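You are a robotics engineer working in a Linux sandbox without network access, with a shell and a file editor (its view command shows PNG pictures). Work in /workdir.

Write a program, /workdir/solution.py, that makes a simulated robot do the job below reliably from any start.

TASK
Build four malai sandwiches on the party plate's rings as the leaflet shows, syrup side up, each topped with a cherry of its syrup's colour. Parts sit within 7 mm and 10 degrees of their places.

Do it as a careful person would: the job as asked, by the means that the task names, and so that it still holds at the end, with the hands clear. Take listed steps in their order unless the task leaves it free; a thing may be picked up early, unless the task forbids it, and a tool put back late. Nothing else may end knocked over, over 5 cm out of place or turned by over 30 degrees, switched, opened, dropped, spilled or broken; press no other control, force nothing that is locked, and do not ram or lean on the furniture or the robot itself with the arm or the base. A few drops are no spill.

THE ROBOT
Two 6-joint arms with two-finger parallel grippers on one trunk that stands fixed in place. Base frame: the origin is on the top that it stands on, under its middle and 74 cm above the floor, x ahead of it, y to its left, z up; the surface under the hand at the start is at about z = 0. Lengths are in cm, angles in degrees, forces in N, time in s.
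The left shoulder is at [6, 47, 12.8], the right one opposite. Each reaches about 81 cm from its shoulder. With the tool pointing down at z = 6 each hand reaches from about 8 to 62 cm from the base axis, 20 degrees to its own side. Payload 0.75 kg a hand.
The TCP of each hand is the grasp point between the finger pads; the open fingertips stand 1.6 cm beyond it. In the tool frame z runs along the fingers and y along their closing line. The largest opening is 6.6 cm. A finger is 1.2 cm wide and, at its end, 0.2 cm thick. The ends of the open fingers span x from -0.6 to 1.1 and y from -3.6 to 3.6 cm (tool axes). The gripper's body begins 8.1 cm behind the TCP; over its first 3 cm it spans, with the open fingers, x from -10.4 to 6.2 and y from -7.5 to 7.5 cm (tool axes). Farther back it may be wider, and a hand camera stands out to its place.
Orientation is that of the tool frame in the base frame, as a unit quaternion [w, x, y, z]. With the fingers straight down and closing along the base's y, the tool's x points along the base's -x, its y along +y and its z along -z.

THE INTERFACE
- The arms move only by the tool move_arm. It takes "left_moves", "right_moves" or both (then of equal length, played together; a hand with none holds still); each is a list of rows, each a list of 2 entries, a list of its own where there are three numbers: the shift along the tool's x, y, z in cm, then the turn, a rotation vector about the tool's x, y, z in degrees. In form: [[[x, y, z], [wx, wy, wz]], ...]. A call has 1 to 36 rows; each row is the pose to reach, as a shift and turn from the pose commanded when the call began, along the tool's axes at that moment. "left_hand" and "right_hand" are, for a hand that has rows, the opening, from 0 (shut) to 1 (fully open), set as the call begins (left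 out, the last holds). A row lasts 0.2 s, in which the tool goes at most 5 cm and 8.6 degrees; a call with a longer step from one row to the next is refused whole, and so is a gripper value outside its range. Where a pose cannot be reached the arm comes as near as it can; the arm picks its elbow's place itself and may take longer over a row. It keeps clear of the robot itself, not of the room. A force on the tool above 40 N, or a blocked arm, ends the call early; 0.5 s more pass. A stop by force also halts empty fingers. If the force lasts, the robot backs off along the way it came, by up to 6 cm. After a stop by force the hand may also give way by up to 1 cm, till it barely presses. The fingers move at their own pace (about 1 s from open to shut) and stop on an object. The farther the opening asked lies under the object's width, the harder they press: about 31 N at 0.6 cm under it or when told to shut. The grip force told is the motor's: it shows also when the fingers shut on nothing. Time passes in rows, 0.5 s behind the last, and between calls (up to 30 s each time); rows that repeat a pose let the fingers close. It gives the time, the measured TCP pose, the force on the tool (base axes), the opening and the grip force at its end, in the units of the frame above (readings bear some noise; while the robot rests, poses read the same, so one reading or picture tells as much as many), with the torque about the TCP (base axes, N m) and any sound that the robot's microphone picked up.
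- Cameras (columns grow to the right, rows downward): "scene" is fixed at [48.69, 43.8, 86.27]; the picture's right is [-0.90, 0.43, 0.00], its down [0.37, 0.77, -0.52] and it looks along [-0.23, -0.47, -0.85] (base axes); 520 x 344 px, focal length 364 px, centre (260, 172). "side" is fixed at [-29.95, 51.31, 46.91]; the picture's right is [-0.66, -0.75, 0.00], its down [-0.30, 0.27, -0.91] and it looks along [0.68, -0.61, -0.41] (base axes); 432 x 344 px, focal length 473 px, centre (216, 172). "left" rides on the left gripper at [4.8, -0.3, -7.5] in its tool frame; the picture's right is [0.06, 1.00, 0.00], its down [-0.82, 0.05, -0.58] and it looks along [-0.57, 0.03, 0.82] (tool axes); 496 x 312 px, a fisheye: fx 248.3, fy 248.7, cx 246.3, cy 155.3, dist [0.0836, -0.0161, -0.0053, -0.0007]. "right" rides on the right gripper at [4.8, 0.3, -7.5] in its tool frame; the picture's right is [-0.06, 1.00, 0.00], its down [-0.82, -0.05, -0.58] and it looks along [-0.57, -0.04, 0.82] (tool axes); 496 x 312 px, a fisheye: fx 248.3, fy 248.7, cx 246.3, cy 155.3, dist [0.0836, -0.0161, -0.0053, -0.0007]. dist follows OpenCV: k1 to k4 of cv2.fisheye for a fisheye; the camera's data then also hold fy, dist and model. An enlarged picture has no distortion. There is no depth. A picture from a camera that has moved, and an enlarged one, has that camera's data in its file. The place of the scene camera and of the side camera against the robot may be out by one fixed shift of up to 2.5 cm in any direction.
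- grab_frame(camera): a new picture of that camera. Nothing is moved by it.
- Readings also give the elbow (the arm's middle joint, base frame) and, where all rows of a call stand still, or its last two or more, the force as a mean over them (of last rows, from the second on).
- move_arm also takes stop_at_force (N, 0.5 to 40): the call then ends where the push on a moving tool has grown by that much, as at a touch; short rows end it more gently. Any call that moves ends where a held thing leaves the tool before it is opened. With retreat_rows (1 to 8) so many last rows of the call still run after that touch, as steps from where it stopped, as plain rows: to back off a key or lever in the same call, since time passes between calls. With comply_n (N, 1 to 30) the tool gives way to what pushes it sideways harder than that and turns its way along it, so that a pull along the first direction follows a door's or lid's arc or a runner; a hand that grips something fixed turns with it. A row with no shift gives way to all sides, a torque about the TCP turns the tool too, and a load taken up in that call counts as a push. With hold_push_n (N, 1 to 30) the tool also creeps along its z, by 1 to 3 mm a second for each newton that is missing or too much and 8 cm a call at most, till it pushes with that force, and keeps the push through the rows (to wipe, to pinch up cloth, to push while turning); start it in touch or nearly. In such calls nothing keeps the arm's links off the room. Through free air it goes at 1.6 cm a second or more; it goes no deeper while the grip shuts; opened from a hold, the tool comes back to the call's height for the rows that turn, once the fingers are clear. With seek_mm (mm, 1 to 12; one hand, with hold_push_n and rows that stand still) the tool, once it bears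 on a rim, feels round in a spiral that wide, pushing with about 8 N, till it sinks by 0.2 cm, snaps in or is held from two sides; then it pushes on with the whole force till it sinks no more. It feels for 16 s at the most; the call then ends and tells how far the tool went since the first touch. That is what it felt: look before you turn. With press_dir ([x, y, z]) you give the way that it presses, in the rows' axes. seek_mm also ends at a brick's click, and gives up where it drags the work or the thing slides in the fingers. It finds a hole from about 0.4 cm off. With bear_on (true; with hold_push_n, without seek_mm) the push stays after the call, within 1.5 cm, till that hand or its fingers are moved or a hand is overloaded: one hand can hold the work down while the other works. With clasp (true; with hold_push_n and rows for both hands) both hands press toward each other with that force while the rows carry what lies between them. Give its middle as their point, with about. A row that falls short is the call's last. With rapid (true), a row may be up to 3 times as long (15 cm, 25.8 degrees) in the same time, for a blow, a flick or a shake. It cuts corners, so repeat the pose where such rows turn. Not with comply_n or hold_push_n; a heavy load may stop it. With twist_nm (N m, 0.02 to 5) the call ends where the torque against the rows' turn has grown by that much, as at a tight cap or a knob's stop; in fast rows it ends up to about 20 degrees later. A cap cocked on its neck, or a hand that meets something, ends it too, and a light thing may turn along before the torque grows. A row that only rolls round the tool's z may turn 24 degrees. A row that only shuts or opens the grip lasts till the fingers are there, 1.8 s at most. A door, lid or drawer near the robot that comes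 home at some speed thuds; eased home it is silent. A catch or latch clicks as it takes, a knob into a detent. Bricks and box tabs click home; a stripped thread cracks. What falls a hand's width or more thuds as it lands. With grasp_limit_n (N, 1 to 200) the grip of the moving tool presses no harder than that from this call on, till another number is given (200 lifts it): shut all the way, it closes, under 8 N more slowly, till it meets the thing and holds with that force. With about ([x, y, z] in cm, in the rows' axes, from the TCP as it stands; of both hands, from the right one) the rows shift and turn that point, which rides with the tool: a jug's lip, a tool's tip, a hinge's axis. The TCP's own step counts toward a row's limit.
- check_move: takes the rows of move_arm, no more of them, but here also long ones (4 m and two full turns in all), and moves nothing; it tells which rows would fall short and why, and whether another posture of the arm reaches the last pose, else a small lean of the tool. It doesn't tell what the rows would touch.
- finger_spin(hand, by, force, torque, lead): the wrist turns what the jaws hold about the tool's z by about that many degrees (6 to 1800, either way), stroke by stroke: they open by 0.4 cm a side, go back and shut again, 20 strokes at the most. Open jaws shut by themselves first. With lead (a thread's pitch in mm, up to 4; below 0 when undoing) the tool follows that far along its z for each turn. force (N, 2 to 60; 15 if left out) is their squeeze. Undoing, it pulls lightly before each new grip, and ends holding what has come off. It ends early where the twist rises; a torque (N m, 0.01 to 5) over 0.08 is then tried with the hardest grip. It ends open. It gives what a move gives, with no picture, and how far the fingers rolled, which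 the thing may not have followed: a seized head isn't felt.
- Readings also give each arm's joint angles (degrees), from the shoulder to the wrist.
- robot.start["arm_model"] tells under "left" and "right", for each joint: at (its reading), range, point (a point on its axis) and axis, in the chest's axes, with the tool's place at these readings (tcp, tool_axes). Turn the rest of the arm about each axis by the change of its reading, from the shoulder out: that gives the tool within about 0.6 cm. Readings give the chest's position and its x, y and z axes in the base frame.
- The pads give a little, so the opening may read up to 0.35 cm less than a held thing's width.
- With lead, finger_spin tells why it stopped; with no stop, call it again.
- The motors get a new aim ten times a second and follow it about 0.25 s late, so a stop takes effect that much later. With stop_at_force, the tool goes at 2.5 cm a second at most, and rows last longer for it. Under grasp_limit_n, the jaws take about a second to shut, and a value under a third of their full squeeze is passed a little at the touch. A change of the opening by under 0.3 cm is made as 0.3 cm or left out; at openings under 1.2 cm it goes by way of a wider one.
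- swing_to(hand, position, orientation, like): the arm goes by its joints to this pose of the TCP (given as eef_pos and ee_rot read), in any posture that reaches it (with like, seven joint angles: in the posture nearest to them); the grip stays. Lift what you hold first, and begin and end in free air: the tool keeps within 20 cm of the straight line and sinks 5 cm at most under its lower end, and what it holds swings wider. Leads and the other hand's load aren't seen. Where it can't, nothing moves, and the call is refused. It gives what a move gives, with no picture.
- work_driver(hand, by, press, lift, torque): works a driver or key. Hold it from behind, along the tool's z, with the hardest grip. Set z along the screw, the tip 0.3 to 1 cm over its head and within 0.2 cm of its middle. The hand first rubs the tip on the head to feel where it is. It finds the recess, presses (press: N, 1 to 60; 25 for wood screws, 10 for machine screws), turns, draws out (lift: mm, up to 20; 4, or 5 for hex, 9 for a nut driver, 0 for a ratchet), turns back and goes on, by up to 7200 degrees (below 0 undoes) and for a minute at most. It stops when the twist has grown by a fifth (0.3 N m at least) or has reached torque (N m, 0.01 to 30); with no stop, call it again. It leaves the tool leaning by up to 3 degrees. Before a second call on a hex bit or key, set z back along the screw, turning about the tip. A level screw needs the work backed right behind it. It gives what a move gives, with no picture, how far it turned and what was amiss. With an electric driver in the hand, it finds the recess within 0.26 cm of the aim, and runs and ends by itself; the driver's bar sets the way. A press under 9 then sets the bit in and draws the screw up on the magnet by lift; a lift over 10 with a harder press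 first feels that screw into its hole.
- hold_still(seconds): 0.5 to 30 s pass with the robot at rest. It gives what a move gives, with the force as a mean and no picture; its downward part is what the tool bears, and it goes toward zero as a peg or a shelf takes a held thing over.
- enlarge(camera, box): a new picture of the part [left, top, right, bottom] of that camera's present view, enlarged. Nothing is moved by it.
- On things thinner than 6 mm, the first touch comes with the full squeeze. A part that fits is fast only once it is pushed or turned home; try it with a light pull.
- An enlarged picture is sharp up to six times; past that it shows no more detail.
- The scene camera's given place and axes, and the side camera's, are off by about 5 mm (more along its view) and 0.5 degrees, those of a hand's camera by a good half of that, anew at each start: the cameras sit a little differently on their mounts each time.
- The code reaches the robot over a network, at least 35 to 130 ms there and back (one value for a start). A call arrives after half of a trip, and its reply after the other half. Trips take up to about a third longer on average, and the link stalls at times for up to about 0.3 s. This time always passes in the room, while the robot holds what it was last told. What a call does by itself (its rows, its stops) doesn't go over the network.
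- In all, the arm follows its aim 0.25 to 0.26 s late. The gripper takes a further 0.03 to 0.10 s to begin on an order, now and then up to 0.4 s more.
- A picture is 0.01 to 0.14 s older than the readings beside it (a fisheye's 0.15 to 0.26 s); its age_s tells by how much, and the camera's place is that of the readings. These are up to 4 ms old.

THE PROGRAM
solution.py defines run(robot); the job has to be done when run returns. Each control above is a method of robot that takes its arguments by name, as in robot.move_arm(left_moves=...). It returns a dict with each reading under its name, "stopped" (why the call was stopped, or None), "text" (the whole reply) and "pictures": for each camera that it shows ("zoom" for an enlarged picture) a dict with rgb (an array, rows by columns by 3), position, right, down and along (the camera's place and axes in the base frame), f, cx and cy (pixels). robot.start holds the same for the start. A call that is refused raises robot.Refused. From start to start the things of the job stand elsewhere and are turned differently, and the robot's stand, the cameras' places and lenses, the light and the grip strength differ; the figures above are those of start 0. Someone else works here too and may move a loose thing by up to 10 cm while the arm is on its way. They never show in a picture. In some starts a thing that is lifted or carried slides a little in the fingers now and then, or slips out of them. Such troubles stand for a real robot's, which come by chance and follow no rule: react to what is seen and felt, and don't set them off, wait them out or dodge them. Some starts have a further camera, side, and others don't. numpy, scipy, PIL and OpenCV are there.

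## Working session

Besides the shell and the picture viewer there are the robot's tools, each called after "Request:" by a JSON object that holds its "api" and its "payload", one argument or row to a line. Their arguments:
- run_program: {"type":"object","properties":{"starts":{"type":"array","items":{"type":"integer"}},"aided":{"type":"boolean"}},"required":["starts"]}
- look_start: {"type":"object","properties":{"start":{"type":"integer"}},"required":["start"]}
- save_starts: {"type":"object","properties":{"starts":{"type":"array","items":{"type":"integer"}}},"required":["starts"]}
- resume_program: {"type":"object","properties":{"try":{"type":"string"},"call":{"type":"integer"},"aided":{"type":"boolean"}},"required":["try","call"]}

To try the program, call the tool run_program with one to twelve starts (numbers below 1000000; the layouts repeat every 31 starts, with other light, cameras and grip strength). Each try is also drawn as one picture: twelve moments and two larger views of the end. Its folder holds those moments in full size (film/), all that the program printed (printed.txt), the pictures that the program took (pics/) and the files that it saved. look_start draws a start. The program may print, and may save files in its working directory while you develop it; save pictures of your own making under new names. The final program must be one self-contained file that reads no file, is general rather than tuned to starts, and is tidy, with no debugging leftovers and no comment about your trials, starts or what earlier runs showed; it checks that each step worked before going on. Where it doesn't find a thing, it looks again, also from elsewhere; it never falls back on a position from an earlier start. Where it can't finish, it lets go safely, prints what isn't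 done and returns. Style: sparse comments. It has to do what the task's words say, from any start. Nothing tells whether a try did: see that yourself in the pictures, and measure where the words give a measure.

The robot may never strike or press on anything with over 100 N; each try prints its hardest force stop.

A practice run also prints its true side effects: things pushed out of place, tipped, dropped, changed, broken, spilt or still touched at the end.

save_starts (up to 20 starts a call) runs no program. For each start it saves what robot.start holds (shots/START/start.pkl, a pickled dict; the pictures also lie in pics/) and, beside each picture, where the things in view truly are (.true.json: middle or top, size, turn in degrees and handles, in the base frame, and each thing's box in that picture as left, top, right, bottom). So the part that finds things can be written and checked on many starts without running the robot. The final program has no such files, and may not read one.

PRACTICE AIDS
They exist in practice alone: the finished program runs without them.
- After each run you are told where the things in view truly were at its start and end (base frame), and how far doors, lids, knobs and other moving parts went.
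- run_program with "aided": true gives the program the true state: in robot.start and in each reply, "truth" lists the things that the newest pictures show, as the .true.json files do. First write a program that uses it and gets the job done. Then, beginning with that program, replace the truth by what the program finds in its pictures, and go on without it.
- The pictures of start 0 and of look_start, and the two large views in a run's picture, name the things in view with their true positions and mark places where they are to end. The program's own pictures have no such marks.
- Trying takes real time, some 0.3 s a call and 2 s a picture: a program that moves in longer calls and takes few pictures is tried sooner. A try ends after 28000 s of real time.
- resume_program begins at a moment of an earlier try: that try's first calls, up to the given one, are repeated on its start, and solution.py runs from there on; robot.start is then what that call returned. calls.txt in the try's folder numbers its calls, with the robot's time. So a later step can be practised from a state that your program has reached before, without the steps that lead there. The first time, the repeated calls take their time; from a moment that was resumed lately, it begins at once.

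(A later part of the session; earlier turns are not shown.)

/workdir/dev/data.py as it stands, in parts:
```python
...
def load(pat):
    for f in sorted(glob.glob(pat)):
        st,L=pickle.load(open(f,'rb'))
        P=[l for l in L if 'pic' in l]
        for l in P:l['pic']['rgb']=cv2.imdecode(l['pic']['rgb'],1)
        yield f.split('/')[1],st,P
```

View /workdir/dev/last_024.png

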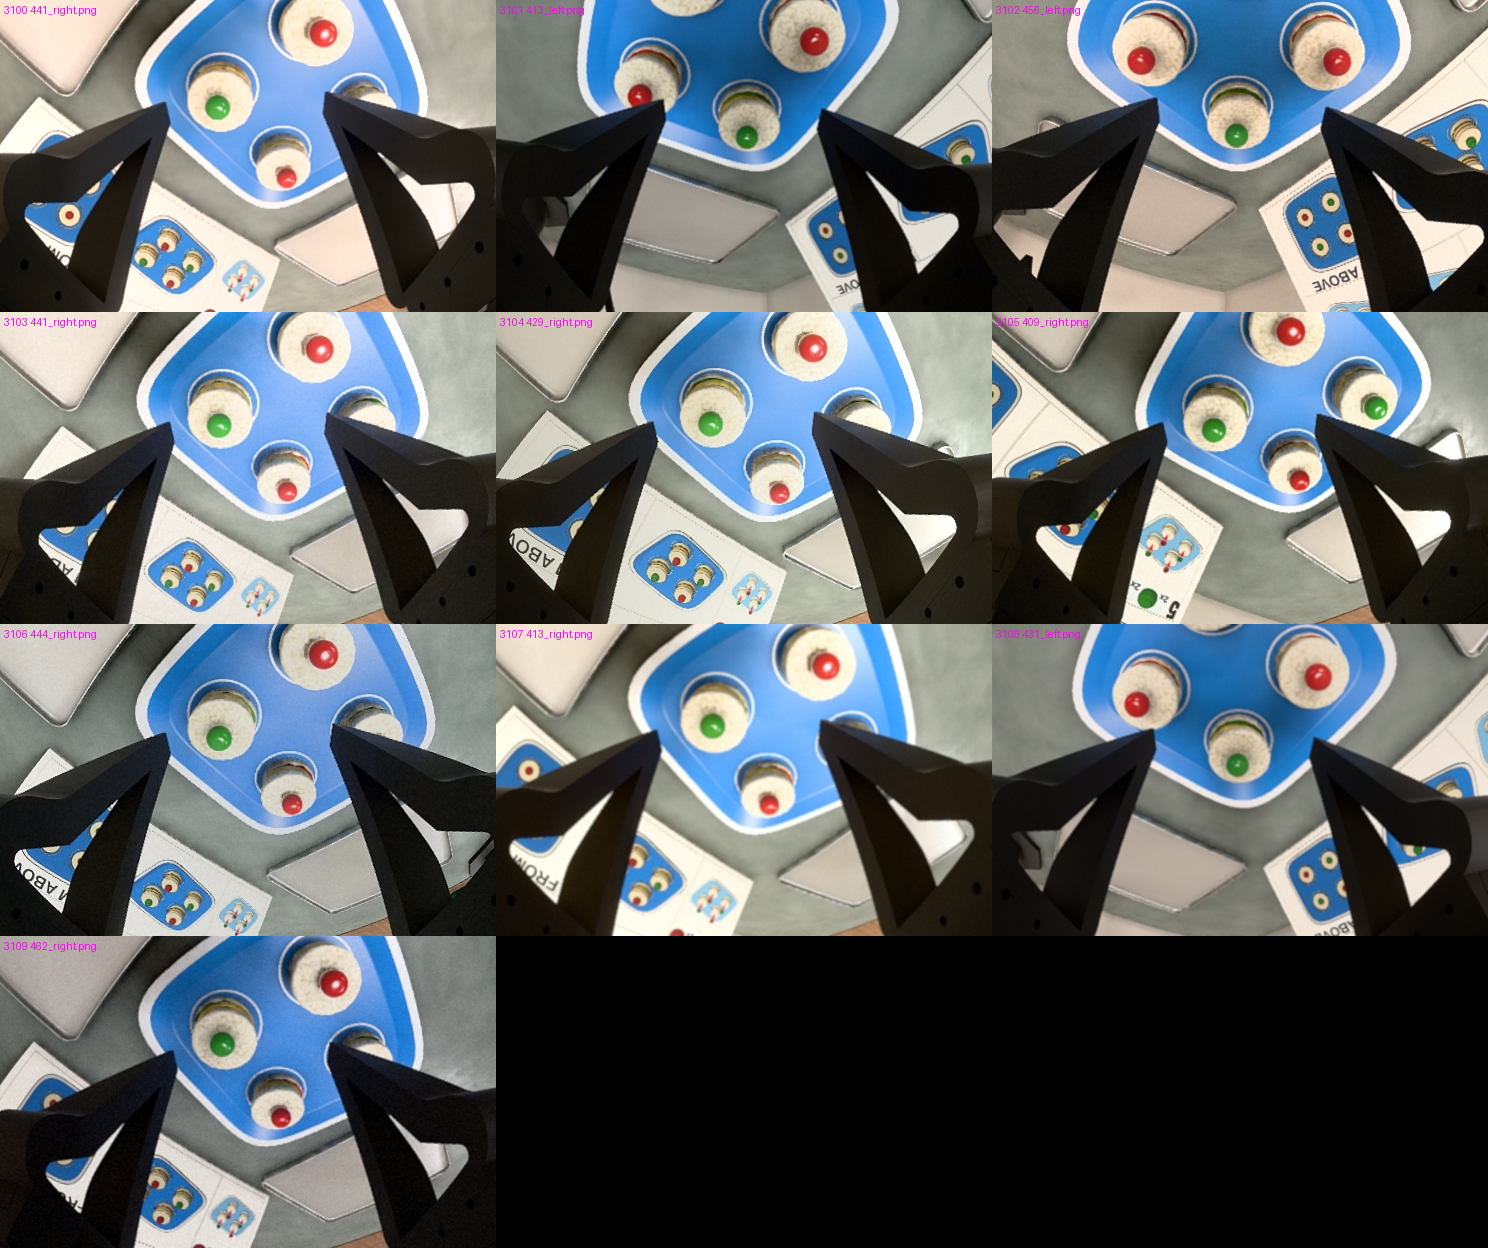

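```bash
cd /workdir && cat runs/024_start3100/pics/441_right.json; echo; python - <<'E'
import json,glob,numpy as np
d='runs/024_start3109'
for f in sorted(glob.glob(d+'/pics/*.json')):
    j=json.load(open(f))
    if 'position' in j: print(f.split('/')[-1][:-5],np.round(j['position'],1).tolist(),end=' | ')
E
```

```text
{"position": [27.92, -18.39, 21.39], "right": [-0.7357, 0.6758, 0.0446], "down": [0.5486, 0.5561, 0.6244], "along": [0.3971, 0.4838, -0.7798], "f": 248.3, "cx": 246.3, "cy": 155.3, "fy": 248.7, "dist": [0.0836, -0.0161, -0.0053, -0.0007], "model": "fisheye", "age_s": 0.239}
000_left [30.6, 2.9, 28.5] | 000_right [27.2, -26.8, 35.6] | 000_scene [44.8, 67.1, 58.4] | 000_side [-66.0, 171.1, 79.5] | 001_left [30.6, 2.9, 28.5] | 005_right [27.2, -26.8, 35.6] | 010_right [29.4, -37.8, 27.4] | 012_right [20.0, -37.8, 27.8] | 015_right [17.8, -34.6, 26.3] | 017_right [10.7, -28.4, 26.5] | 020_right [20.0, -21.6, 29.7] | 022_right [29.2, -21.6, 27.4] | 025_right [19.7, -17.9, 18.4] | 027_right [22.5, -20.5, 21.5] | 030_right [25.7, -21.5, 16.2] | 035_left [29.3, 37.6, 27.5] | 038_left [19.7, 37.4, 28.0] | 041_left [17.8, 34.5, 26.4] | 043_left [10.5, 28.7, 26.5] | 046_left [19.8, 21.7, 30.0] | 048_left [29.0, 21.8, 27.8] | 051_left [21.4, 3.2, 18.3] | 053_left [24.9, 5.1, 21.8] | 056_left [28.0, 5.6, 16.3] | 058_left [29.3, 30.7, 15.5] | 061_left [30.3, 30.7, 11.4] | 074_left [33.1, 0.8, 12.2] | 082_left [30.1, 2.4, 19.6] | 087_right [31.4, -9.2, 15.5] | 091_right [30.2, -6.1, 11.5] | 099_right [30.5, -17.6, 12.0] | 106_right [27.2, -18.7, 19.4] | 111_left [31.2, 26.7, 14.1] | 113_left [31.8, 24.8, 10.4] | 121_left [23.4, -5.5, 11.0] | 127_left [23.8, -0.0, 18.2] | 130_left [21.7, 31.7, 15.5] | 132_left [22.5, 31.4, 11.4] | 144_left [33.3, 1.0, 12.2] | 151_left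 [30.0, 2.3, 19.7] | 153_left [22.3, 24.0, 15.4] | 156_left [22.6, 22.9, 11.3] | 164_left [24.5, 2.8, 12.0] | 170_left [24.7, 3.7, 19.5] | 172_left [28.9, 4.5, 18.4] | 174_left [28.1, 0.1, 17.4] | 177_left [24.8, 3.8, 19.6] | 179_left [23.7, -0.1, 18.3] | 184_right [13.5, -31.2, 16.8] | 193_right [19.6, -34.9, 10.3] | 200_right [23.5, -8.7, 11.7] | 205_right [23.4, -12.9, 20.2] | 208_right [26.9, -43.5, 15.4] | 210_right [28.3, -43.3, 11.0] | 217_right [32.1, -8.8, 12.2] | 223_right [28.4, -12.9, 20.1] | 226_right [19.5, -40.4, 15.5] | 229_right [20.4, -39.9, 11.2] | 237_right [22.1, -17.2, 12.1] | 244_right [22.3, -18.6, 20.4] | 246_right [27.8, -36.6, 15.2] | 248_right [28.8, -36.8, 11.0] | 260_right [26.0, -37.6, 17.1] | 262_right [28.4, -20.2, 18.8] | 264_right [28.4, -30.9, 17.3] | 266_right [32.4, -40.7, 17.7] | 269_right [25.9, -37.7, 16.5] | 272_right [28.8, -36.2, 11.0] | 278_right [30.4, -17.8, 11.8] | 285_right [27.4, -18.6, 20.2] | 287_right [28.4, -12.9, 20.2] | 289_right [27.2, -18.7, 20.3] | 291_right [23.5, -12.8, 20.1] | 293_right [22.4, -18.7, 20.2] | 297_left [38.4, 33.5, 14.7] | 299_left [38.8, 31.9, 11.0] | 310_left [24.4, 3.0, 12.1] | 316_left [24.8, 3.5, 21.0] | 321_right [34.4, -43.3, 14.8] | 323_right [36.1, -43.3, 10.9] | 329_right [22.0, -17.8, 12.0] | 336_right [22.2, -18.7, 20.7] | 340_left [38.2, 25.1, 14.7] | 342_left [39.2, 23.6, 11.0] | 353_left [32.9, 1.4, 12.1] | 359_left [28.9, 4.4, 19.8] | 363_right [34.6, -34.2, 14.5] | 365_right [36.2, -34.8, 10.8] | 372_right [30.1, -18.0, 12.0] | 378_right [27.3, -18.7, 20.6] | 380_right [28.5, -13.0, 20.8] | 382_right [27.2, -18.7, 20.7] | 384_right [23.4, -12.8, 20.7] | 386_right [22.1, -18.5, 20.7] | 388_right [32.0, -30.4, 15.5] | 390_right [33.2, -30.3, 11.8] | 397_right [22.1, -17.2, 13.9] |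 402_right [22.3, -18.6, 21.4] | 406_left [34.1, 16.7, 15.6] | 408_left [35.1, 15.7, 12.0] | 415_left [24.7, 2.5, 13.9] | 421_left [24.7, 3.7, 21.7] | 423_left [25.4, 18.4, 15.2] | 425_left [26.9, 17.3, 11.5] | 431_left [32.9, 1.4, 13.5] | 438_left [29.0, 4.4, 20.4] | 442_right [23.8, -31.1, 15.6] | 444_right [25.2, -31.4, 11.8] | 451_right [30.6, -17.6, 13.9] | 458_right [27.4, -18.7, 21.6] | 460_right [28.4, -12.8, 21.6] | 462_right [27.2, -18.6, 21.5] | 464_right [23.5, -12.8, 21.6] | 466_right [22.2, -18.6, 21.7] | 
```

Request:
{"api": "run_program", "payload": {
  "starts": [3110,3111,3112,3113,3114,3115,3116,3117,3118,3119,3120]
}}

```text
start 3110: the program ran to its end; ended at 576 s after 374 calls; force stops 0; side effects: none; picture: runs/025_start3110/film.png
truly, at the start (base frame, cm): party plate middle [30.6, -7.7, 0.9], turned -92.0 degrees; red syrup round middle [25.7, 28.8, 1.0], turned -90.0 degrees; malai cheese disc middle [25.7, -42.8, 0.9], turned -90.0 degrees; small white bread round middle [42.7, 28.8, 1.0], turned -90.0 degrees; red candied cherry middle [29.2, 13.2, 1.2], turned -90.0 degrees; green syrup round middle [34.2, 28.8, 1.0], turned -90.0 degrees; malai cheese disc middle [34.2, -42.8, 0.9], turned -90.0 degrees; small white bread round middle [42.7, 20.2, 1.0], turned -90.0 degrees; green candied cherry middle [38.2, 13.2, 1.2], turned -90.0 degrees; red syrup round middle [34.2, 20.2, 1.0], turned -90.0 degrees; malai cheese disc middle [34.2, -34.2, 0.9], turned -90.0 degrees; small white bread round middle [42.7, -42.8, 1.0], turned -90.0 degrees; red candied cherry middle [38.2, -27.2, 1.2], turned -90.0 degrees; green syrup round middle [25.7, 20.2, 1.0], turned -90.0 degrees; malai cheese disc middle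 [3.8, -29.2, 0.5], turned 38.0 degrees; small white bread round middle [42.7, -34.2, 1.0], turned -90.0 degrees
truly, at the end (base frame, cm): party plate middle [30.6, -7.7, 0.9], turned -92.0 degrees; red syrup round middle [35.7, -3.1, 1.1], turned -107.0 degrees; malai cheese disc middle [25.7, -12.2, 2.1], turned -41.0 degrees; small white bread round middle [26.0, -3.0, 3.1], turned -105.0 degrees; red candied cherry middle [35.4, -3.0, 4.5], turned -100.0 degrees; green syrup round middle [35.0, -12.3, 1.1], turned -86.0 degrees; malai cheese disc middle [35.0, -12.7, 2.1], turned -49.0 degrees; small white bread round middle [35.5, -3.4, 3.1], turned -97.0 degrees; green candied cherry middle [25.9, -2.9, 4.5], turned -115.0 degrees; red syrup round middle [25.8, -12.3, 1.1], turned -93.0 degrees; malai cheese disc middle [35.2, -3.2, 2.1], turned -59.0 degrees; small white bread round middle [25.8, -12.3, 3.1], turned -32.0 degrees; red candied cherry middle [25.7, -12.4, 4.5], turned -66.0 degrees; green syrup round middle [25.8, -2.7, 1.1], turned -109.0 degrees; malai cheese disc middle [26.0, -2.9, 2.1], turned 15.0 degrees; small white bread round middle [35.1, -12.4, 3.1], turned -40.0 degrees

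start 3111: the program ran to its end; ended at 603 s after 391 calls; force stops 0; side effects: none; picture: runs/025_start3111/film.png
truly, at the start (base frame, cm): party plate middle [29.6, -5.3, 0.9], turned -90.0 degrees; red syrup round middle [26.4, 27.6, 1.0], turned -91.0 degrees; malai cheese disc middle [9.0, -29.2, 0.5], turned -177.0 degrees; small white bread round middle [43.4, 27.5, 1.0], turned -91.0 degrees; red candied cherry middle [29.8, 12.0, 1.2], turned -91.0 degrees; green syrup round middle [34.9, 27.5, 1.0], turned -91.0 degrees; malai cheese disc middle [34.2, -42.8, 0.9], turned -90.0 degrees; small white bread round middle [43.3, 18.9, 1.0], turned -91.0 degrees; green candied cherry middle [38.8, 11.9, 1.2], turned -91.0 degrees; red syrup round middle [34.8, 18.9, 1.0], turned -91.0 degrees; malai cheese disc middle [34.2, -34.2, 0.9], turned -90.0 degrees; small white bread round middle [42.7, -42.8, 1.0], turned -90.0 degrees; red candied cherry middle [38.2, -27.2, 1.2], turned -90.0 degrees; green syrup round middle [26.3, 19.0, 1.0], turned -91.0 degrees; malai cheese disc middle [16.7, -27.6, 0.5], turned -75.0 degrees; small white bread round middle [42.7, -34.2, 1.0], turned -90.0 degrees
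truly, at the end (base frame, cm): party plate middle [29.6, -5.3, 0.9], turned -90.0 degrees; red syrup round middle [34.3, -0.5, 1.1], turned -107.0 degrees; malai cheese disc middle [25.0, -0.6, 2.1], turned 176.0 degrees; small white bread round middle [25.1, -0.6, 3.1], turned -102.0 degrees; red candied cherry middle [34.4, -0.6, 4.5], turned -100.0 degrees; green syrup round middle [34.1, -9.9, 1.1], turned -91.0 degrees; malai cheese disc middle [34.3, -0.7, 2.1], turned -43.0 degrees; small white bread round middle [34.4, -0.6, 3.1], turned -88.0 degrees; green candied cherry middle [24.9, -0.6, 4.5], turned -112.0 degrees; red syrup round middle [24.9, -9.8, 1.1], turned -123.0 degrees; malai cheese disc middle [34.2, -10.2, 2.1], turned -62.0 degrees; small white bread round middle [25.0, -9.9, 3.1], turned -29.0 degrees; red candied cherry middle [24.9, -10.0, 4.5], turned -64.0 degrees; green syrup round middle [24.9, -0.5, 1.1], turned -105.0 degrees; malai cheese disc middle [24.9, -10.1, 2.1], turned -66.0 degrees; small white bread round middle [34.4, -9.9, 3.1], turned -37.0 degrees

start 3112: the program ran to its end; ended at 627 s after 399 calls; force stops 0; side effects: none; picture: runs/025_start3112/film.png
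truly, at the start (base frame, cm): party plate middle [33.1, -8.5, 0.9], turned -86.0 degrees; red syrup round middle [26.5, 27.4, 1.0], turned -89.0 degrees; malai cheese disc middle [7.5, -31.4, 0.5], turned 132.0 degrees; small white bread round middle [43.5, 27.9, 1.0], turned -89.0 degrees; red candied cherry middle [30.4, 11.9, 1.2], turned -89.0 degrees; green syrup round middle [35.0, 27.6, 1.0], turned -89.0 degrees; malai cheese disc middle [34.7, -43.9, 0.9], turned -91.0 degrees; small white bread round middle [43.7, 19.3, 1.0], turned -89.0 degrees; green candied cherry middle [39.4, 12.2, 1.2], turned -89.0 degrees; red syrup round middle [35.2, 19.1, 1.0], turned -89.0 degrees; malai cheese disc middle [34.8, -35.3, 0.9], turned -91.0 degrees; small white bread round middle [43.2, -44.1, 1.0], turned -91.0 degrees; red candied cherry middle [39.0, -28.4, 1.2], turned -91.0 degrees; green syrup round middle [26.7, 18.8, 1.0], turned -89.0 degrees; malai cheese disc middle [24.9, -28.2, 0.9], turned 91.0 degrees; small white bread round middle [43.3, -35.5, 1.0], turned -91.0 degrees
truly, at the end (base frame, cm): party plate middle [33.1, -8.5, 0.9], turned -86.0 degrees; red syrup round middle [37.3, -3.3, 1.1], turned -114.0 degrees; malai cheese disc middle [28.0, -4.1, 2.1], turned 110.0 degrees; small white bread round middle [28.0, -4.2, 3.1], turned -103.0 degrees; red candied cherry middle [37.3, -3.5, 4.5], turned -91.0 degrees; green syrup round middle [38.0, -12.9, 1.1], turned -81.0 degrees; malai cheese disc middle [38.0, -13.0, 2.1], turned -51.0 degrees; small white bread round middle [37.4, -3.6, 3.1], turned -91.0 degrees; green candied cherry middle [28.0, -4.0, 4.5], turned -110.0 degrees; red syrup round middle [28.6, -13.1, 1.1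], turned -83.0 degrees; malai cheese disc middle [37.3, -3.5, 2.1], turned -59.0 degrees; small white bread round middle [28.7, -13.6, 3.1], turned -39.0 degrees; red candied cherry middle [28.6, -13.5, 4.5], turned -69.0 degrees; green syrup round middle [28.0, -4.0, 1.1], turned -112.0 degrees; malai cheese disc middle [28.5, -13.5, 2.1], turned 26.0 degrees; small white bread round middle [38.3, -12.7, 3.1], turned -47.0 degrees

start 3113: the program ran to its end; ended at 582 s after 377 calls; force stops 0; side effects: none; picture: runs/025_start3113/film.png
truly, at the start (base frame, cm): party plate middle [29.5, -5.5, 0.9], turned 180.0 degrees; red syrup round middle [25.3, 29.2, 1.0], turned -88.0 degrees; malai cheese disc middle [15.3, -31.3, 0.5], turned 123.0 degrees; small white bread round middle [42.3, 29.9, 1.0], turned -88.0 degrees; red candied cherry middle [29.4, 13.8, 1.2], turned -88.0 degrees; green syrup round middle [33.8, 29.6, 1.0], turned -88.0 degrees; malai cheese disc middle [34.2, -42.8, 0.9], turned -90.0 degrees; small white bread round middle [42.6, 21.3, 1.0], turned -88.0 degrees; green candied cherry middle [38.4, 14.1, 1.2], turned -88.0 degrees; red syrup round middle [34.1, 21.0, 1.0], turned -88.0 degrees; malai cheese disc middle [34.2, -34.2, 0.9], turned -90.0 degrees; small white bread round middle [42.7, -42.8, 1.0], turned -90.0 degrees; red candied cherry middle [38.2, -27.2, 1.2], turned -90.0 degrees; green syrup round middle [25.6, 20.6, 1.0], turned -88.0 degrees; malai cheese disc middle [25.1, -44.8, 0.9], turned -180.0 degrees; small white bread round middle [42.7, -34.2, 1.0], turned -90.0 degrees
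truly, at the end (base frame, cm): party plate middle [29.5, -5.5, 0.9], turned 180.0 degrees; red syrup round middle [34.2, -0.8, 1.1], turned -104.0 degrees; malai cheese disc middle [24.9, -0.7, 2.1], turned 135.0 degrees; small white bread round middle [24.9, -0.9, 3.1], turned -106.0 degrees; red candied cherry middle [34.2, -0.7, 4.5], turned -106.0 degrees; green syrup round middle [34.1, -10.1, 1.1], turned -90.0 degrees; malai cheese disc middle [34.2, -0.8, 2.1], turned -40.0 degrees; small white bread round middle [34.4, -0.9, 3.1], turned -93.0 degrees; green candied cherry middle [24.8, -0.8, 4.5], turned -112.0 degrees; red syrup round middle [24.6, -10.0, 1.1], turned -123.0 degrees; malai cheese disc middle [34.2, -10.3, 2.1], turned -62.0 degrees; small white bread round middle [24.9, -10.1, 3.1], turned -28.0 degrees; red candied cherry middle [24.9, -10.2, 4.5], turned -58.0 degrees; green syrup round middle [24.7, -0.8, 1.1], turned -103.0 degrees; malai cheese disc middle [24.7, -10.2, 2.1], turned -134.0 degrees; small white bread round middle [34.4, -10.1, 3.1], turned -36.0 degrees

start 3114: the program ran to its end; ended at 629 s after 403 calls; force stops 0; side effects: none; picture: runs/025_start3114/film.png
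truly, at the start (base frame, cm): party plate middle [30.2, -9.4, 0.9], turned -85.0 degrees; red syrup round middle [25.0, 26.9, 1.0], turned -85.0 degrees; malai cheese disc middle [13.8, -31.8, 0.5], turned 155.0 degrees; small white bread round middle [42.0, 28.2, 1.0], turned -85.0 degrees; red candied cherry middle [29.7, 11.6, 1.2], turned -85.0 degrees; green syrup round middle [33.5, 27.5, 1.0], turned -85.0 degrees; malai cheese disc middle [33.5, -44.1, 0.9], turned -94.0 degrees; small white bread round middle [42.6, 19.6, 1.0], turned -85.0 degrees; green candied cherry middle [38.7, 12.3, 1.2], turned -85.0 degrees; red syrup round middle [34.2, 19.0, 1.0], turned -85.0 degrees; malai cheese disc middle [34.2, -35.5, 0.9], turned -94.0 degrees; small white bread round middle [42.0, -44.7, 1.0], turned -94.0 degrees; red candied cherry middle [38.7, -28.8, 1.2], turned -94.0 degrees; green syrup round middle [25.7, 18.3, 1.0], turned -85.0 degrees; malai cheese disc middle [23.7, -43.0, 0.9], turned 149.0 degrees; small white bread round middle [42.6, -36.2, 1.0], turned -94.0 degrees
truly, at the end (base frame, cm): party plate middle [30.2, -9.3, 0.9], turned -85.0 degrees; red syrup round middle [34.5, -4.2, 1.1], turned -100.0 degrees; malai cheese disc middle [25.3, -5.0, 2.1], turned 167.0 degrees; small white bread round middle [25.3, -5.1, 3.1], turned -103.0 degrees; red candied cherry middle [34.3, -4.3, 4.5], turned -87.0 degrees; green syrup round middle [35.2, -13.6, 1.1], turned -44.0 degrees; malai cheese disc middle [34.5, -4.3, 2.1], turned -45.0 degrees; small white bread round middle [34.6, -4.3, 3.1], turned -85.0 degrees; green candied cherry middle [25.2, -5.1, 4.5], turned -114.0 degrees; red syrup round middle [25.7, -14.3, 1.1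], turned -129.0 degrees; malai cheese disc middle [35.0, -13.7, 2.1], turned -68.0 degrees; small white bread round middle [26.0, -14.4, 3.1], turned -34.0 degrees; red candied cherry middle [25.9, -14.5, 4.5], turned -70.0 degrees; green syrup round middle [25.1, -4.9, 1.1], turned -100.0 degrees; malai cheese disc middle [25.9, -14.6, 2.1], turned -165.0 degrees; small white bread round middle [35.3, -13.6, 3.1], turned -42.0 degrees

start 3115: the program ran to its end; ended at 565 s after 364 calls; force stops 0; side effects: none; picture: runs/025_start3115/film.png
truly, at the start (base frame, cm): party plate middle [30.0, -5.3, 0.9], turned -89.0 degrees; red syrup round middle [26.3, 30.2, 1.0], turned -91.0 degrees; malai cheese disc middle [24.8, -41.7, 0.9], turned -94.0 degrees; small white bread round middle [43.3, 29.8, 1.0], turned -91.0 degrees; red candied cherry middle [29.4, 14.6, 1.2], turned -91.0 degrees; green syrup round middle [34.8, 30.0, 1.0], turned -91.0 degrees; malai cheese disc middle [33.3, -42.2, 0.9], turned -94.0 degrees; small white bread round middle [43.1, 21.2, 1.0], turned -91.0 degrees; green candied cherry middle [38.4, 14.3, 1.2], turned -91.0 degrees; red syrup round middle [34.6, 21.4, 1.0], turned -91.0 degrees; malai cheese disc middle [33.9, -33.6, 0.9], turned -94.0 degrees; small white bread round middle [41.8, -42.8, 1.0], turned -94.0 degrees; red candied cherry middle [38.3, -26.9, 1.2], turned -94.0 degrees; green syrup round middle [26.1, 21.6, 1.0], turned -91.0 degrees; malai cheese disc middle [24.5, -34.4, 0.9], turned -180.0 degrees; small white bread round middle [42.3, -34.2, 1.0], turned -94.0 degrees
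truly, at the end (base frame, cm): party plate middle [30.0, -5.3, 0.9], turned -89.0 degrees; red syrup round middle [34.5, -0.4, 1.1], turned -112.0 degrees; malai cheese disc middle [25.4, -10.1, 2.1], turned -47.0 degrees; small white bread round middle [25.3, -0.8, 3.1], turned -101.0 degrees; red candied cherry middle [34.6, -0.5, 4.5], turned -91.0 degrees; green syrup round middle [34.8, -9.7, 1.1], turned -95.0 degrees; malai cheese disc middle [34.7, -0.5, 2.1], turned -44.0 degrees; small white bread round middle [34.6, -0.6, 3.1], turned -95.0 degrees; green candied cherry middle [25.2, -0.6, 4.5], turned -114.0 degrees; red syrup round middle [25.3, -10.0, 1.1], turned -122.0 degrees; malai cheese disc middle [34.7, -10.0, 2.1], turned -68.0 degrees; small white bread round middle [25.6, -9.9, 3.1], turned -38.0 degrees; red candied cherry middle [25.5, -10.0, 4.5], turned -69.0 degrees; green syrup round middle [25.1, -0.5, 1.1], turned -104.0 degrees; malai cheese disc middle [25.2, -0.8, 2.1], turned -146.0 degrees; small white bread round middle [35.0, -9.7, 3.1], turned -47.0 degrees

start 3116: the program ran to its end; ended at 574 s after 381 calls; force stops 0; side effects: none; picture: runs/025_start3116/film.png
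truly, at the start (base frame, cm): party plate middle [33.3, -7.4, 0.9], turned -93.0 degrees; red syrup round middle [24.7, 26.7, 1.0], turned -86.0 degrees; malai cheese disc middle [24.5, -38.6, 0.9], turned 86.0 degrees; small white bread round middle [41.7, 28.0, 1.0], turned -86.0 degrees; red candied cherry middle [29.4, 11.4, 1.2], turned -86.0 degrees; green syrup round middle [33.2, 27.3, 1.0], turned -86.0 degrees; malai cheese disc middle [35.4, -42.3, 0.9], turned -89.0 degrees; small white bread round middle [42.3, 19.4, 1.0], turned -86.0 degrees; green candied cherry middle [38.4, 12.1, 1.2], turned -86.0 degrees; red syrup round middle [33.8, 18.7, 1.0], turned -86.0 degrees; malai cheese disc middle [35.3, -33.7, 0.9], turned -89.0 degrees; small white bread round middle [43.9, -42.2, 1.0], turned -89.0 degrees; red candied cherry middle [39.2, -26.6, 1.2], turned -89.0 degrees; green syrup round middle [25.4, 18.1, 1.0], turned -86.0 degrees; malai cheese disc middle [16.6, -37.6, 0.5], turned -9.0 degrees; small white bread round middle [43.8, -33.6, 1.0], turned -89.0 degrees
truly, at the end (base frame, cm): party plate middle [33.2, -7.5, 0.9], turned -93.0 degrees; red syrup round middle [38.0, -2.9, 1.1], turned -95.0 degrees; malai cheese disc middle [28.2, -12.1, 2.1], turned 129.0 degrees; small white bread round middle [28.9, -2.7, 3.1], turned -122.0 degrees; red candied cherry middle [38.1, -2.9, 4.5], turned -82.0 degrees; green syrup round middle [37.5, -12.7, 1.1], turned -44.0 degrees; malai cheese disc middle [37.5, -12.6, 2.1], turned -52.0 degrees; small white bread round middle [38.2, -3.1, 3.1], turned -107.0 degrees; green candied cherry middle [28.7, -2.6, 4.5], turned -113.0 degrees; red syrup round middle [28.1, -11.8, 1.1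], turned -89.0 degrees; malai cheese disc middle [38.1, -3.2, 2.1], turned -60.0 degrees; small white bread round middle [28.3, -12.0, 3.1], turned -34.0 degrees; red candied cherry middle [28.2, -12.2, 4.5], turned -61.0 degrees; green syrup round middle [28.6, -2.5, 1.1], turned -99.0 degrees; malai cheese disc middle [28.7, -2.6, 2.1], turned 10.0 degrees; small white bread round middle [37.7, -12.5, 3.1], turned -41.0 degrees

start 3117: the program ran to its end; ended at 582 s after 375 calls; force stops 0; side effects: none; picture: runs/025_start3117/film.png
truly, at the start (base frame, cm): party plate middle [24.0, -1.7, 0.9], turned -10.0 degrees; red syrup round middle [25.7, 33.8, 1.0], turned -90.0 degrees; malai cheese disc middle [25.7, -37.8, 0.9], turned -90.0 degrees; small white bread round middle [42.7, 33.8, 1.0], turned -90.0 degrees; red candied cherry middle [29.2, 18.2, 1.2], turned -90.0 degrees; green syrup round middle [34.2, 33.8, 1.0], turned -90.0 degrees; malai cheese disc middle [34.2, -37.8, 0.9], turned -90.0 degrees; small white bread round middle [42.7, 25.2, 1.0], turned -90.0 degrees; green candied cherry middle [38.2, 18.2, 1.2], turned -90.0 degrees; red syrup round middle [34.2, 25.2, 1.0], turned -90.0 degrees; malai cheese disc middle [34.2, -29.2, 0.9], turned -90.0 degrees; small white bread round middle [42.7, -37.8, 1.0], turned -90.0 degrees; red candied cherry middle [38.2, -22.2, 1.2], turned -90.0 degrees; green syrup round middle [25.7, 25.2, 1.0], turned -90.0 degrees; malai cheese disc middle [7.8, -24.7, 0.5], turned -165.0 degrees; small white bread round middle [42.7, -29.2, 1.0], turned -90.0 degrees
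truly, at the end (base frame, cm): party plate middle [24.0, -1.7, 0.9], turned -10.0 degrees; red syrup round middle [18.5, -5.4, 1.1], turned -133.0 degrees; malai cheese disc middle [20.3, 3.7, 2.1], turned -44.0 degrees; small white bread round middle [20.3, 3.7, 3.1], turned -106.0 degrees; red candied cherry middle [29.4, 2.2, 4.5], turned -102.0 degrees; green syrup round middle [27.8, -6.9, 1.1], turned -128.0 degrees; malai cheese disc middle [27.7, -7.3, 2.1], turned -42.0 degrees; small white bread round middle [29.5, 2.0, 3.1], turned -96.0 degrees; green candied cherry middle [20.2, 3.8, 4.5], turned -119.0 degrees; red syrup round middle [29.3, 2.2, 1.1], turned -122.0 degrees; malai cheese disc middle [29.4, 2.0, 2.1], turned -58.0 degrees; small white bread round middle [18.7, -5.6, 3.1], turned -10.0 degrees; red candied cherry middle [18.5, -5.6, 4.5], turned -60.0 degrees; green syrup round middle [20.2, 3.9, 1.1], turned -114.0 degrees; malai cheese disc middle [18.6, -5.4, 2.1], turned -177.0 degrees; small white bread round middle [27.9, -7.2, 3.1], turned -89.0 degrees

start 3118: the program ran to its end; ended at 632 s after 400 calls; force stops 0; side effects: none; picture: runs/025_start3118/film.png
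truly, at the start (base frame, cm): party plate middle [32.0, -8.9, 0.9], turned -93.0 degrees; red syrup round middle [26.4, 29.6, 1.0], turned -91.0 degrees; malai cheese disc middle [25.7, -42.8, 0.9], turned -90.0 degrees; small white bread round middle [43.4, 29.3, 1.0], turned -91.0 degrees; red candied cherry middle [29.7, 13.9, 1.2], turned -91.0 degrees; green syrup round middle [34.9, 29.5, 1.0], turned -91.0 degrees; malai cheese disc middle [34.2, -42.8, 0.9], turned -90.0 degrees; small white bread round middle [43.3, 20.7, 1.0], turned -91.0 degrees; green candied cherry middle [38.7, 13.8, 1.2], turned -91.0 degrees; red syrup round middle [34.8, 20.9, 1.0], turned -91.0 degrees; malai cheese disc middle [34.2, -34.2, 0.9], turned -90.0 degrees; small white bread round middle [42.7, -42.8, 1.0], turned -90.0 degrees; red candied cherry middle [38.2, -27.2, 1.2], turned -90.0 degrees; green syrup round middle [26.3, 21.0, 1.0], turned -91.0 degrees; malai cheese disc middle [14.8, -30.9, 0.5], turned -51.0 degrees; small white bread round middle [42.7, -34.2, 1.0], turned -90.0 degrees
truly, at the end (base frame, cm): party plate middle [32.0, -8.9, 0.9], turned -93.0 degrees; red syrup round middle [36.9, -4.4, 1.1], turned -115.0 degrees; malai cheese disc middle [27.0, -13.4, 2.1], turned -44.0 degrees; small white bread round middle [27.6, -4.0, 3.1], turned -100.0 degrees; red candied cherry middle [36.8, -4.3, 4.5], turned -90.0 degrees; green syrup round middle [36.3, -13.9, 1.1], turned -42.0 degrees; malai cheese disc middle [36.4, -13.9, 2.1], turned -52.0 degrees; small white bread round middle [36.9, -4.4, 3.1], turned -91.0 degrees; green candied cherry middle [27.5, -4.0, 4.5], turned -117.0 degrees; red syrup round middle [27.1, -13.2, 1.1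], turned -146.0 degrees; malai cheese disc middle [36.9, -4.4, 2.1], turned -61.0 degrees; small white bread round middle [27.1, -13.2, 3.1], turned -33.0 degrees; red candied cherry middle [26.9, -13.5, 4.5], turned -63.0 degrees; green syrup round middle [27.5, -3.9, 1.1], turned -106.0 degrees; malai cheese disc middle [27.5, -4.0, 2.1], turned -46.0 degrees; small white bread round middle [36.6, -13.8, 3.1], turned -41.0 degrees

start 3119: the program ran to its end; ended at 608 s after 404 calls; force stops 0; side effects: none; picture: runs/025_start3119/film.png
truly, at the start (base frame, cm): party plate middle [36.1, -6.5, 0.9], turned -84.0 degrees; red syrup round middle [25.4, 29.7, 1.0], turned -86.0 degrees; malai cheese disc middle [11.9, -28.8, 0.5], turned -55.0 degrees; small white bread round middle [42.3, 30.9, 1.0], turned -86.0 degrees; red candied cherry middle [30.0, 14.4, 1.2], turned -86.0 degrees; green syrup round middle [33.8, 30.3, 1.0], turned -86.0 degrees; malai cheese disc middle [34.2, -42.8, 0.9], turned -90.0 degrees; small white bread round middle [43.0, 22.4, 1.0], turned -86.0 degrees; green candied cherry middle [39.0, 15.0, 1.2], turned -86.0 degrees; red syrup round middle [34.5, 21.7, 1.0], turned -86.0 degrees; malai cheese disc middle [34.2, -34.2, 0.9], turned -90.0 degrees; small white bread round middle [42.7, -42.8, 1.0], turned -90.0 degrees; red candied cherry middle [38.2, -27.2, 1.2], turned -90.0 degrees; green syrup round middle [26.0, 21.1, 1.0], turned -86.0 degrees; malai cheese disc middle [25.7, -34.2, 0.9], turned -90.0 degrees; small white bread round middle [42.7, -34.2, 1.0], turned -90.0 degrees
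truly, at the end (base frame, cm): party plate middle [36.1, -6.5, 0.9], turned -84.0 degrees; red syrup round middle [40.1, -1.3, 1.1], turned -98.0 degrees; malai cheese disc middle [30.8, -2.3, 2.1], turned -64.0 degrees; small white bread round middle [30.9, -2.3, 3.1], turned -124.0 degrees; red candied cherry middle [40.1, -1.2, 4.5], turned -77.0 degrees; green syrup round middle [41.1, -10.8, 1.1], turned -63.0 degrees; malai cheese disc middle [41.1, -10.8, 2.1], turned -53.0 degrees; small white bread round middle [40.3, -1.4, 3.1], turned -108.0 degrees; green candied cherry middle [30.9, -2.2, 4.5], turned -105.0 degrees; red syrup round middle [31.8, -11.5, 1.1], turned -76.0 degrees; malai cheese disc middle [40.2, -1.4, 2.1], turned -61.0 degrees; small white bread round middle [32.0, -11.5, 3.1], turned -44.0 degrees; red candied cherry middle [31.9, -11.7, 4.5], turned -72.0 degrees; green syrup round middle [30.9, -2.2, 1.1], turned -97.0 degrees; malai cheese disc middle [31.8, -11.7, 2.1], turned -69.0 degrees; small white bread round middle [41.5, -10.5, 3.1], turned -58.0 degrees

start 3120: the program ran to its end; ended at 574 s after 363 calls; force stops 0; side effects: none; picture: runs/025_start3120/film.png
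truly, at the start (base frame, cm): party plate middle [31.1, -1.1, 0.9], turned -77.0 degrees; red syrup round middle [25.4, 35.2, 1.0], turned -89.0 degrees; malai cheese disc middle [26.0, -31.9, 0.9], turned -80.0 degrees; small white bread round middle [42.4, 35.6, 1.0], turned -89.0 degrees; red candied cherry middle [29.2, 19.7, 1.2], turned -89.0 degrees; green syrup round middle [33.9, 35.4, 1.0], turned -89.0 degrees; malai cheese disc middle [35.3, -36.8, 0.9], turned -90.0 degrees; small white bread round middle [42.5, 27.0, 1.0], turned -89.0 degrees; green candied cherry middle [38.2, 19.9, 1.2], turned -89.0 degrees; red syrup round middle [34.0, 26.8, 1.0], turned -89.0 degrees; malai cheese disc middle [35.2, -28.2, 0.9], turned -90.0 degrees; small white bread round middle [43.8, -36.8, 1.0], turned -90.0 degrees; red candied cherry middle [39.1, -21.2, 1.2], turned -90.0 degrees; green syrup round middle [25.6, 26.6, 1.0], turned -89.0 degrees; malai cheese disc middle [15.7, -27.2, 0.5], turned 102.0 degrees; small white bread round middle [43.7, -28.2, 1.0], turned -90.0 degrees
truly, at the end (base frame, cm): party plate middle [31.1, -1.1, 0.9], turned -77.0 degrees; red syrup round middle [27.5, -6.7, 1.1], turned -125.0 degrees; malai cheese disc middle [27.4, -6.7, 2.1], turned -57.0 degrees; small white bread round middle [25.5, 2.3, 3.1], turned -147.0 degrees; red candied cherry middle [34.6, 4.5, 4.5], turned -95.0 degrees; green syrup round middle [36.7, -4.6, 1.1], turned -139.0 degrees; malai cheese disc middle [36.5, -4.7, 2.1], turned -54.0 degrees; small white bread round middle [34.7, 4.3, 3.1], turned -102.0 degrees; green candied cherry middle [25.5, 2.3, 4.5], turned -114.0 degrees; red syrup round middle [34.6, 4.6, 1.1], turned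 -118.0 degrees; malai cheese disc middle [34.7, 4.4, 2.1], turned -62.0 degrees; small white bread round middle [27.6, -6.7, 3.1], turned -21.0 degrees; red candied cherry middle [27.5, -6.8, 4.5], turned -72.0 degrees; green syrup round middle [25.4, 2.5, 1.1], turned -114.0 degrees; malai cheese disc middle [25.5, 2.5, 2.1], turned 106.0 degrees; small white bread round middle [36.9, -4.5, 3.1], turned -92.0 degrees
```

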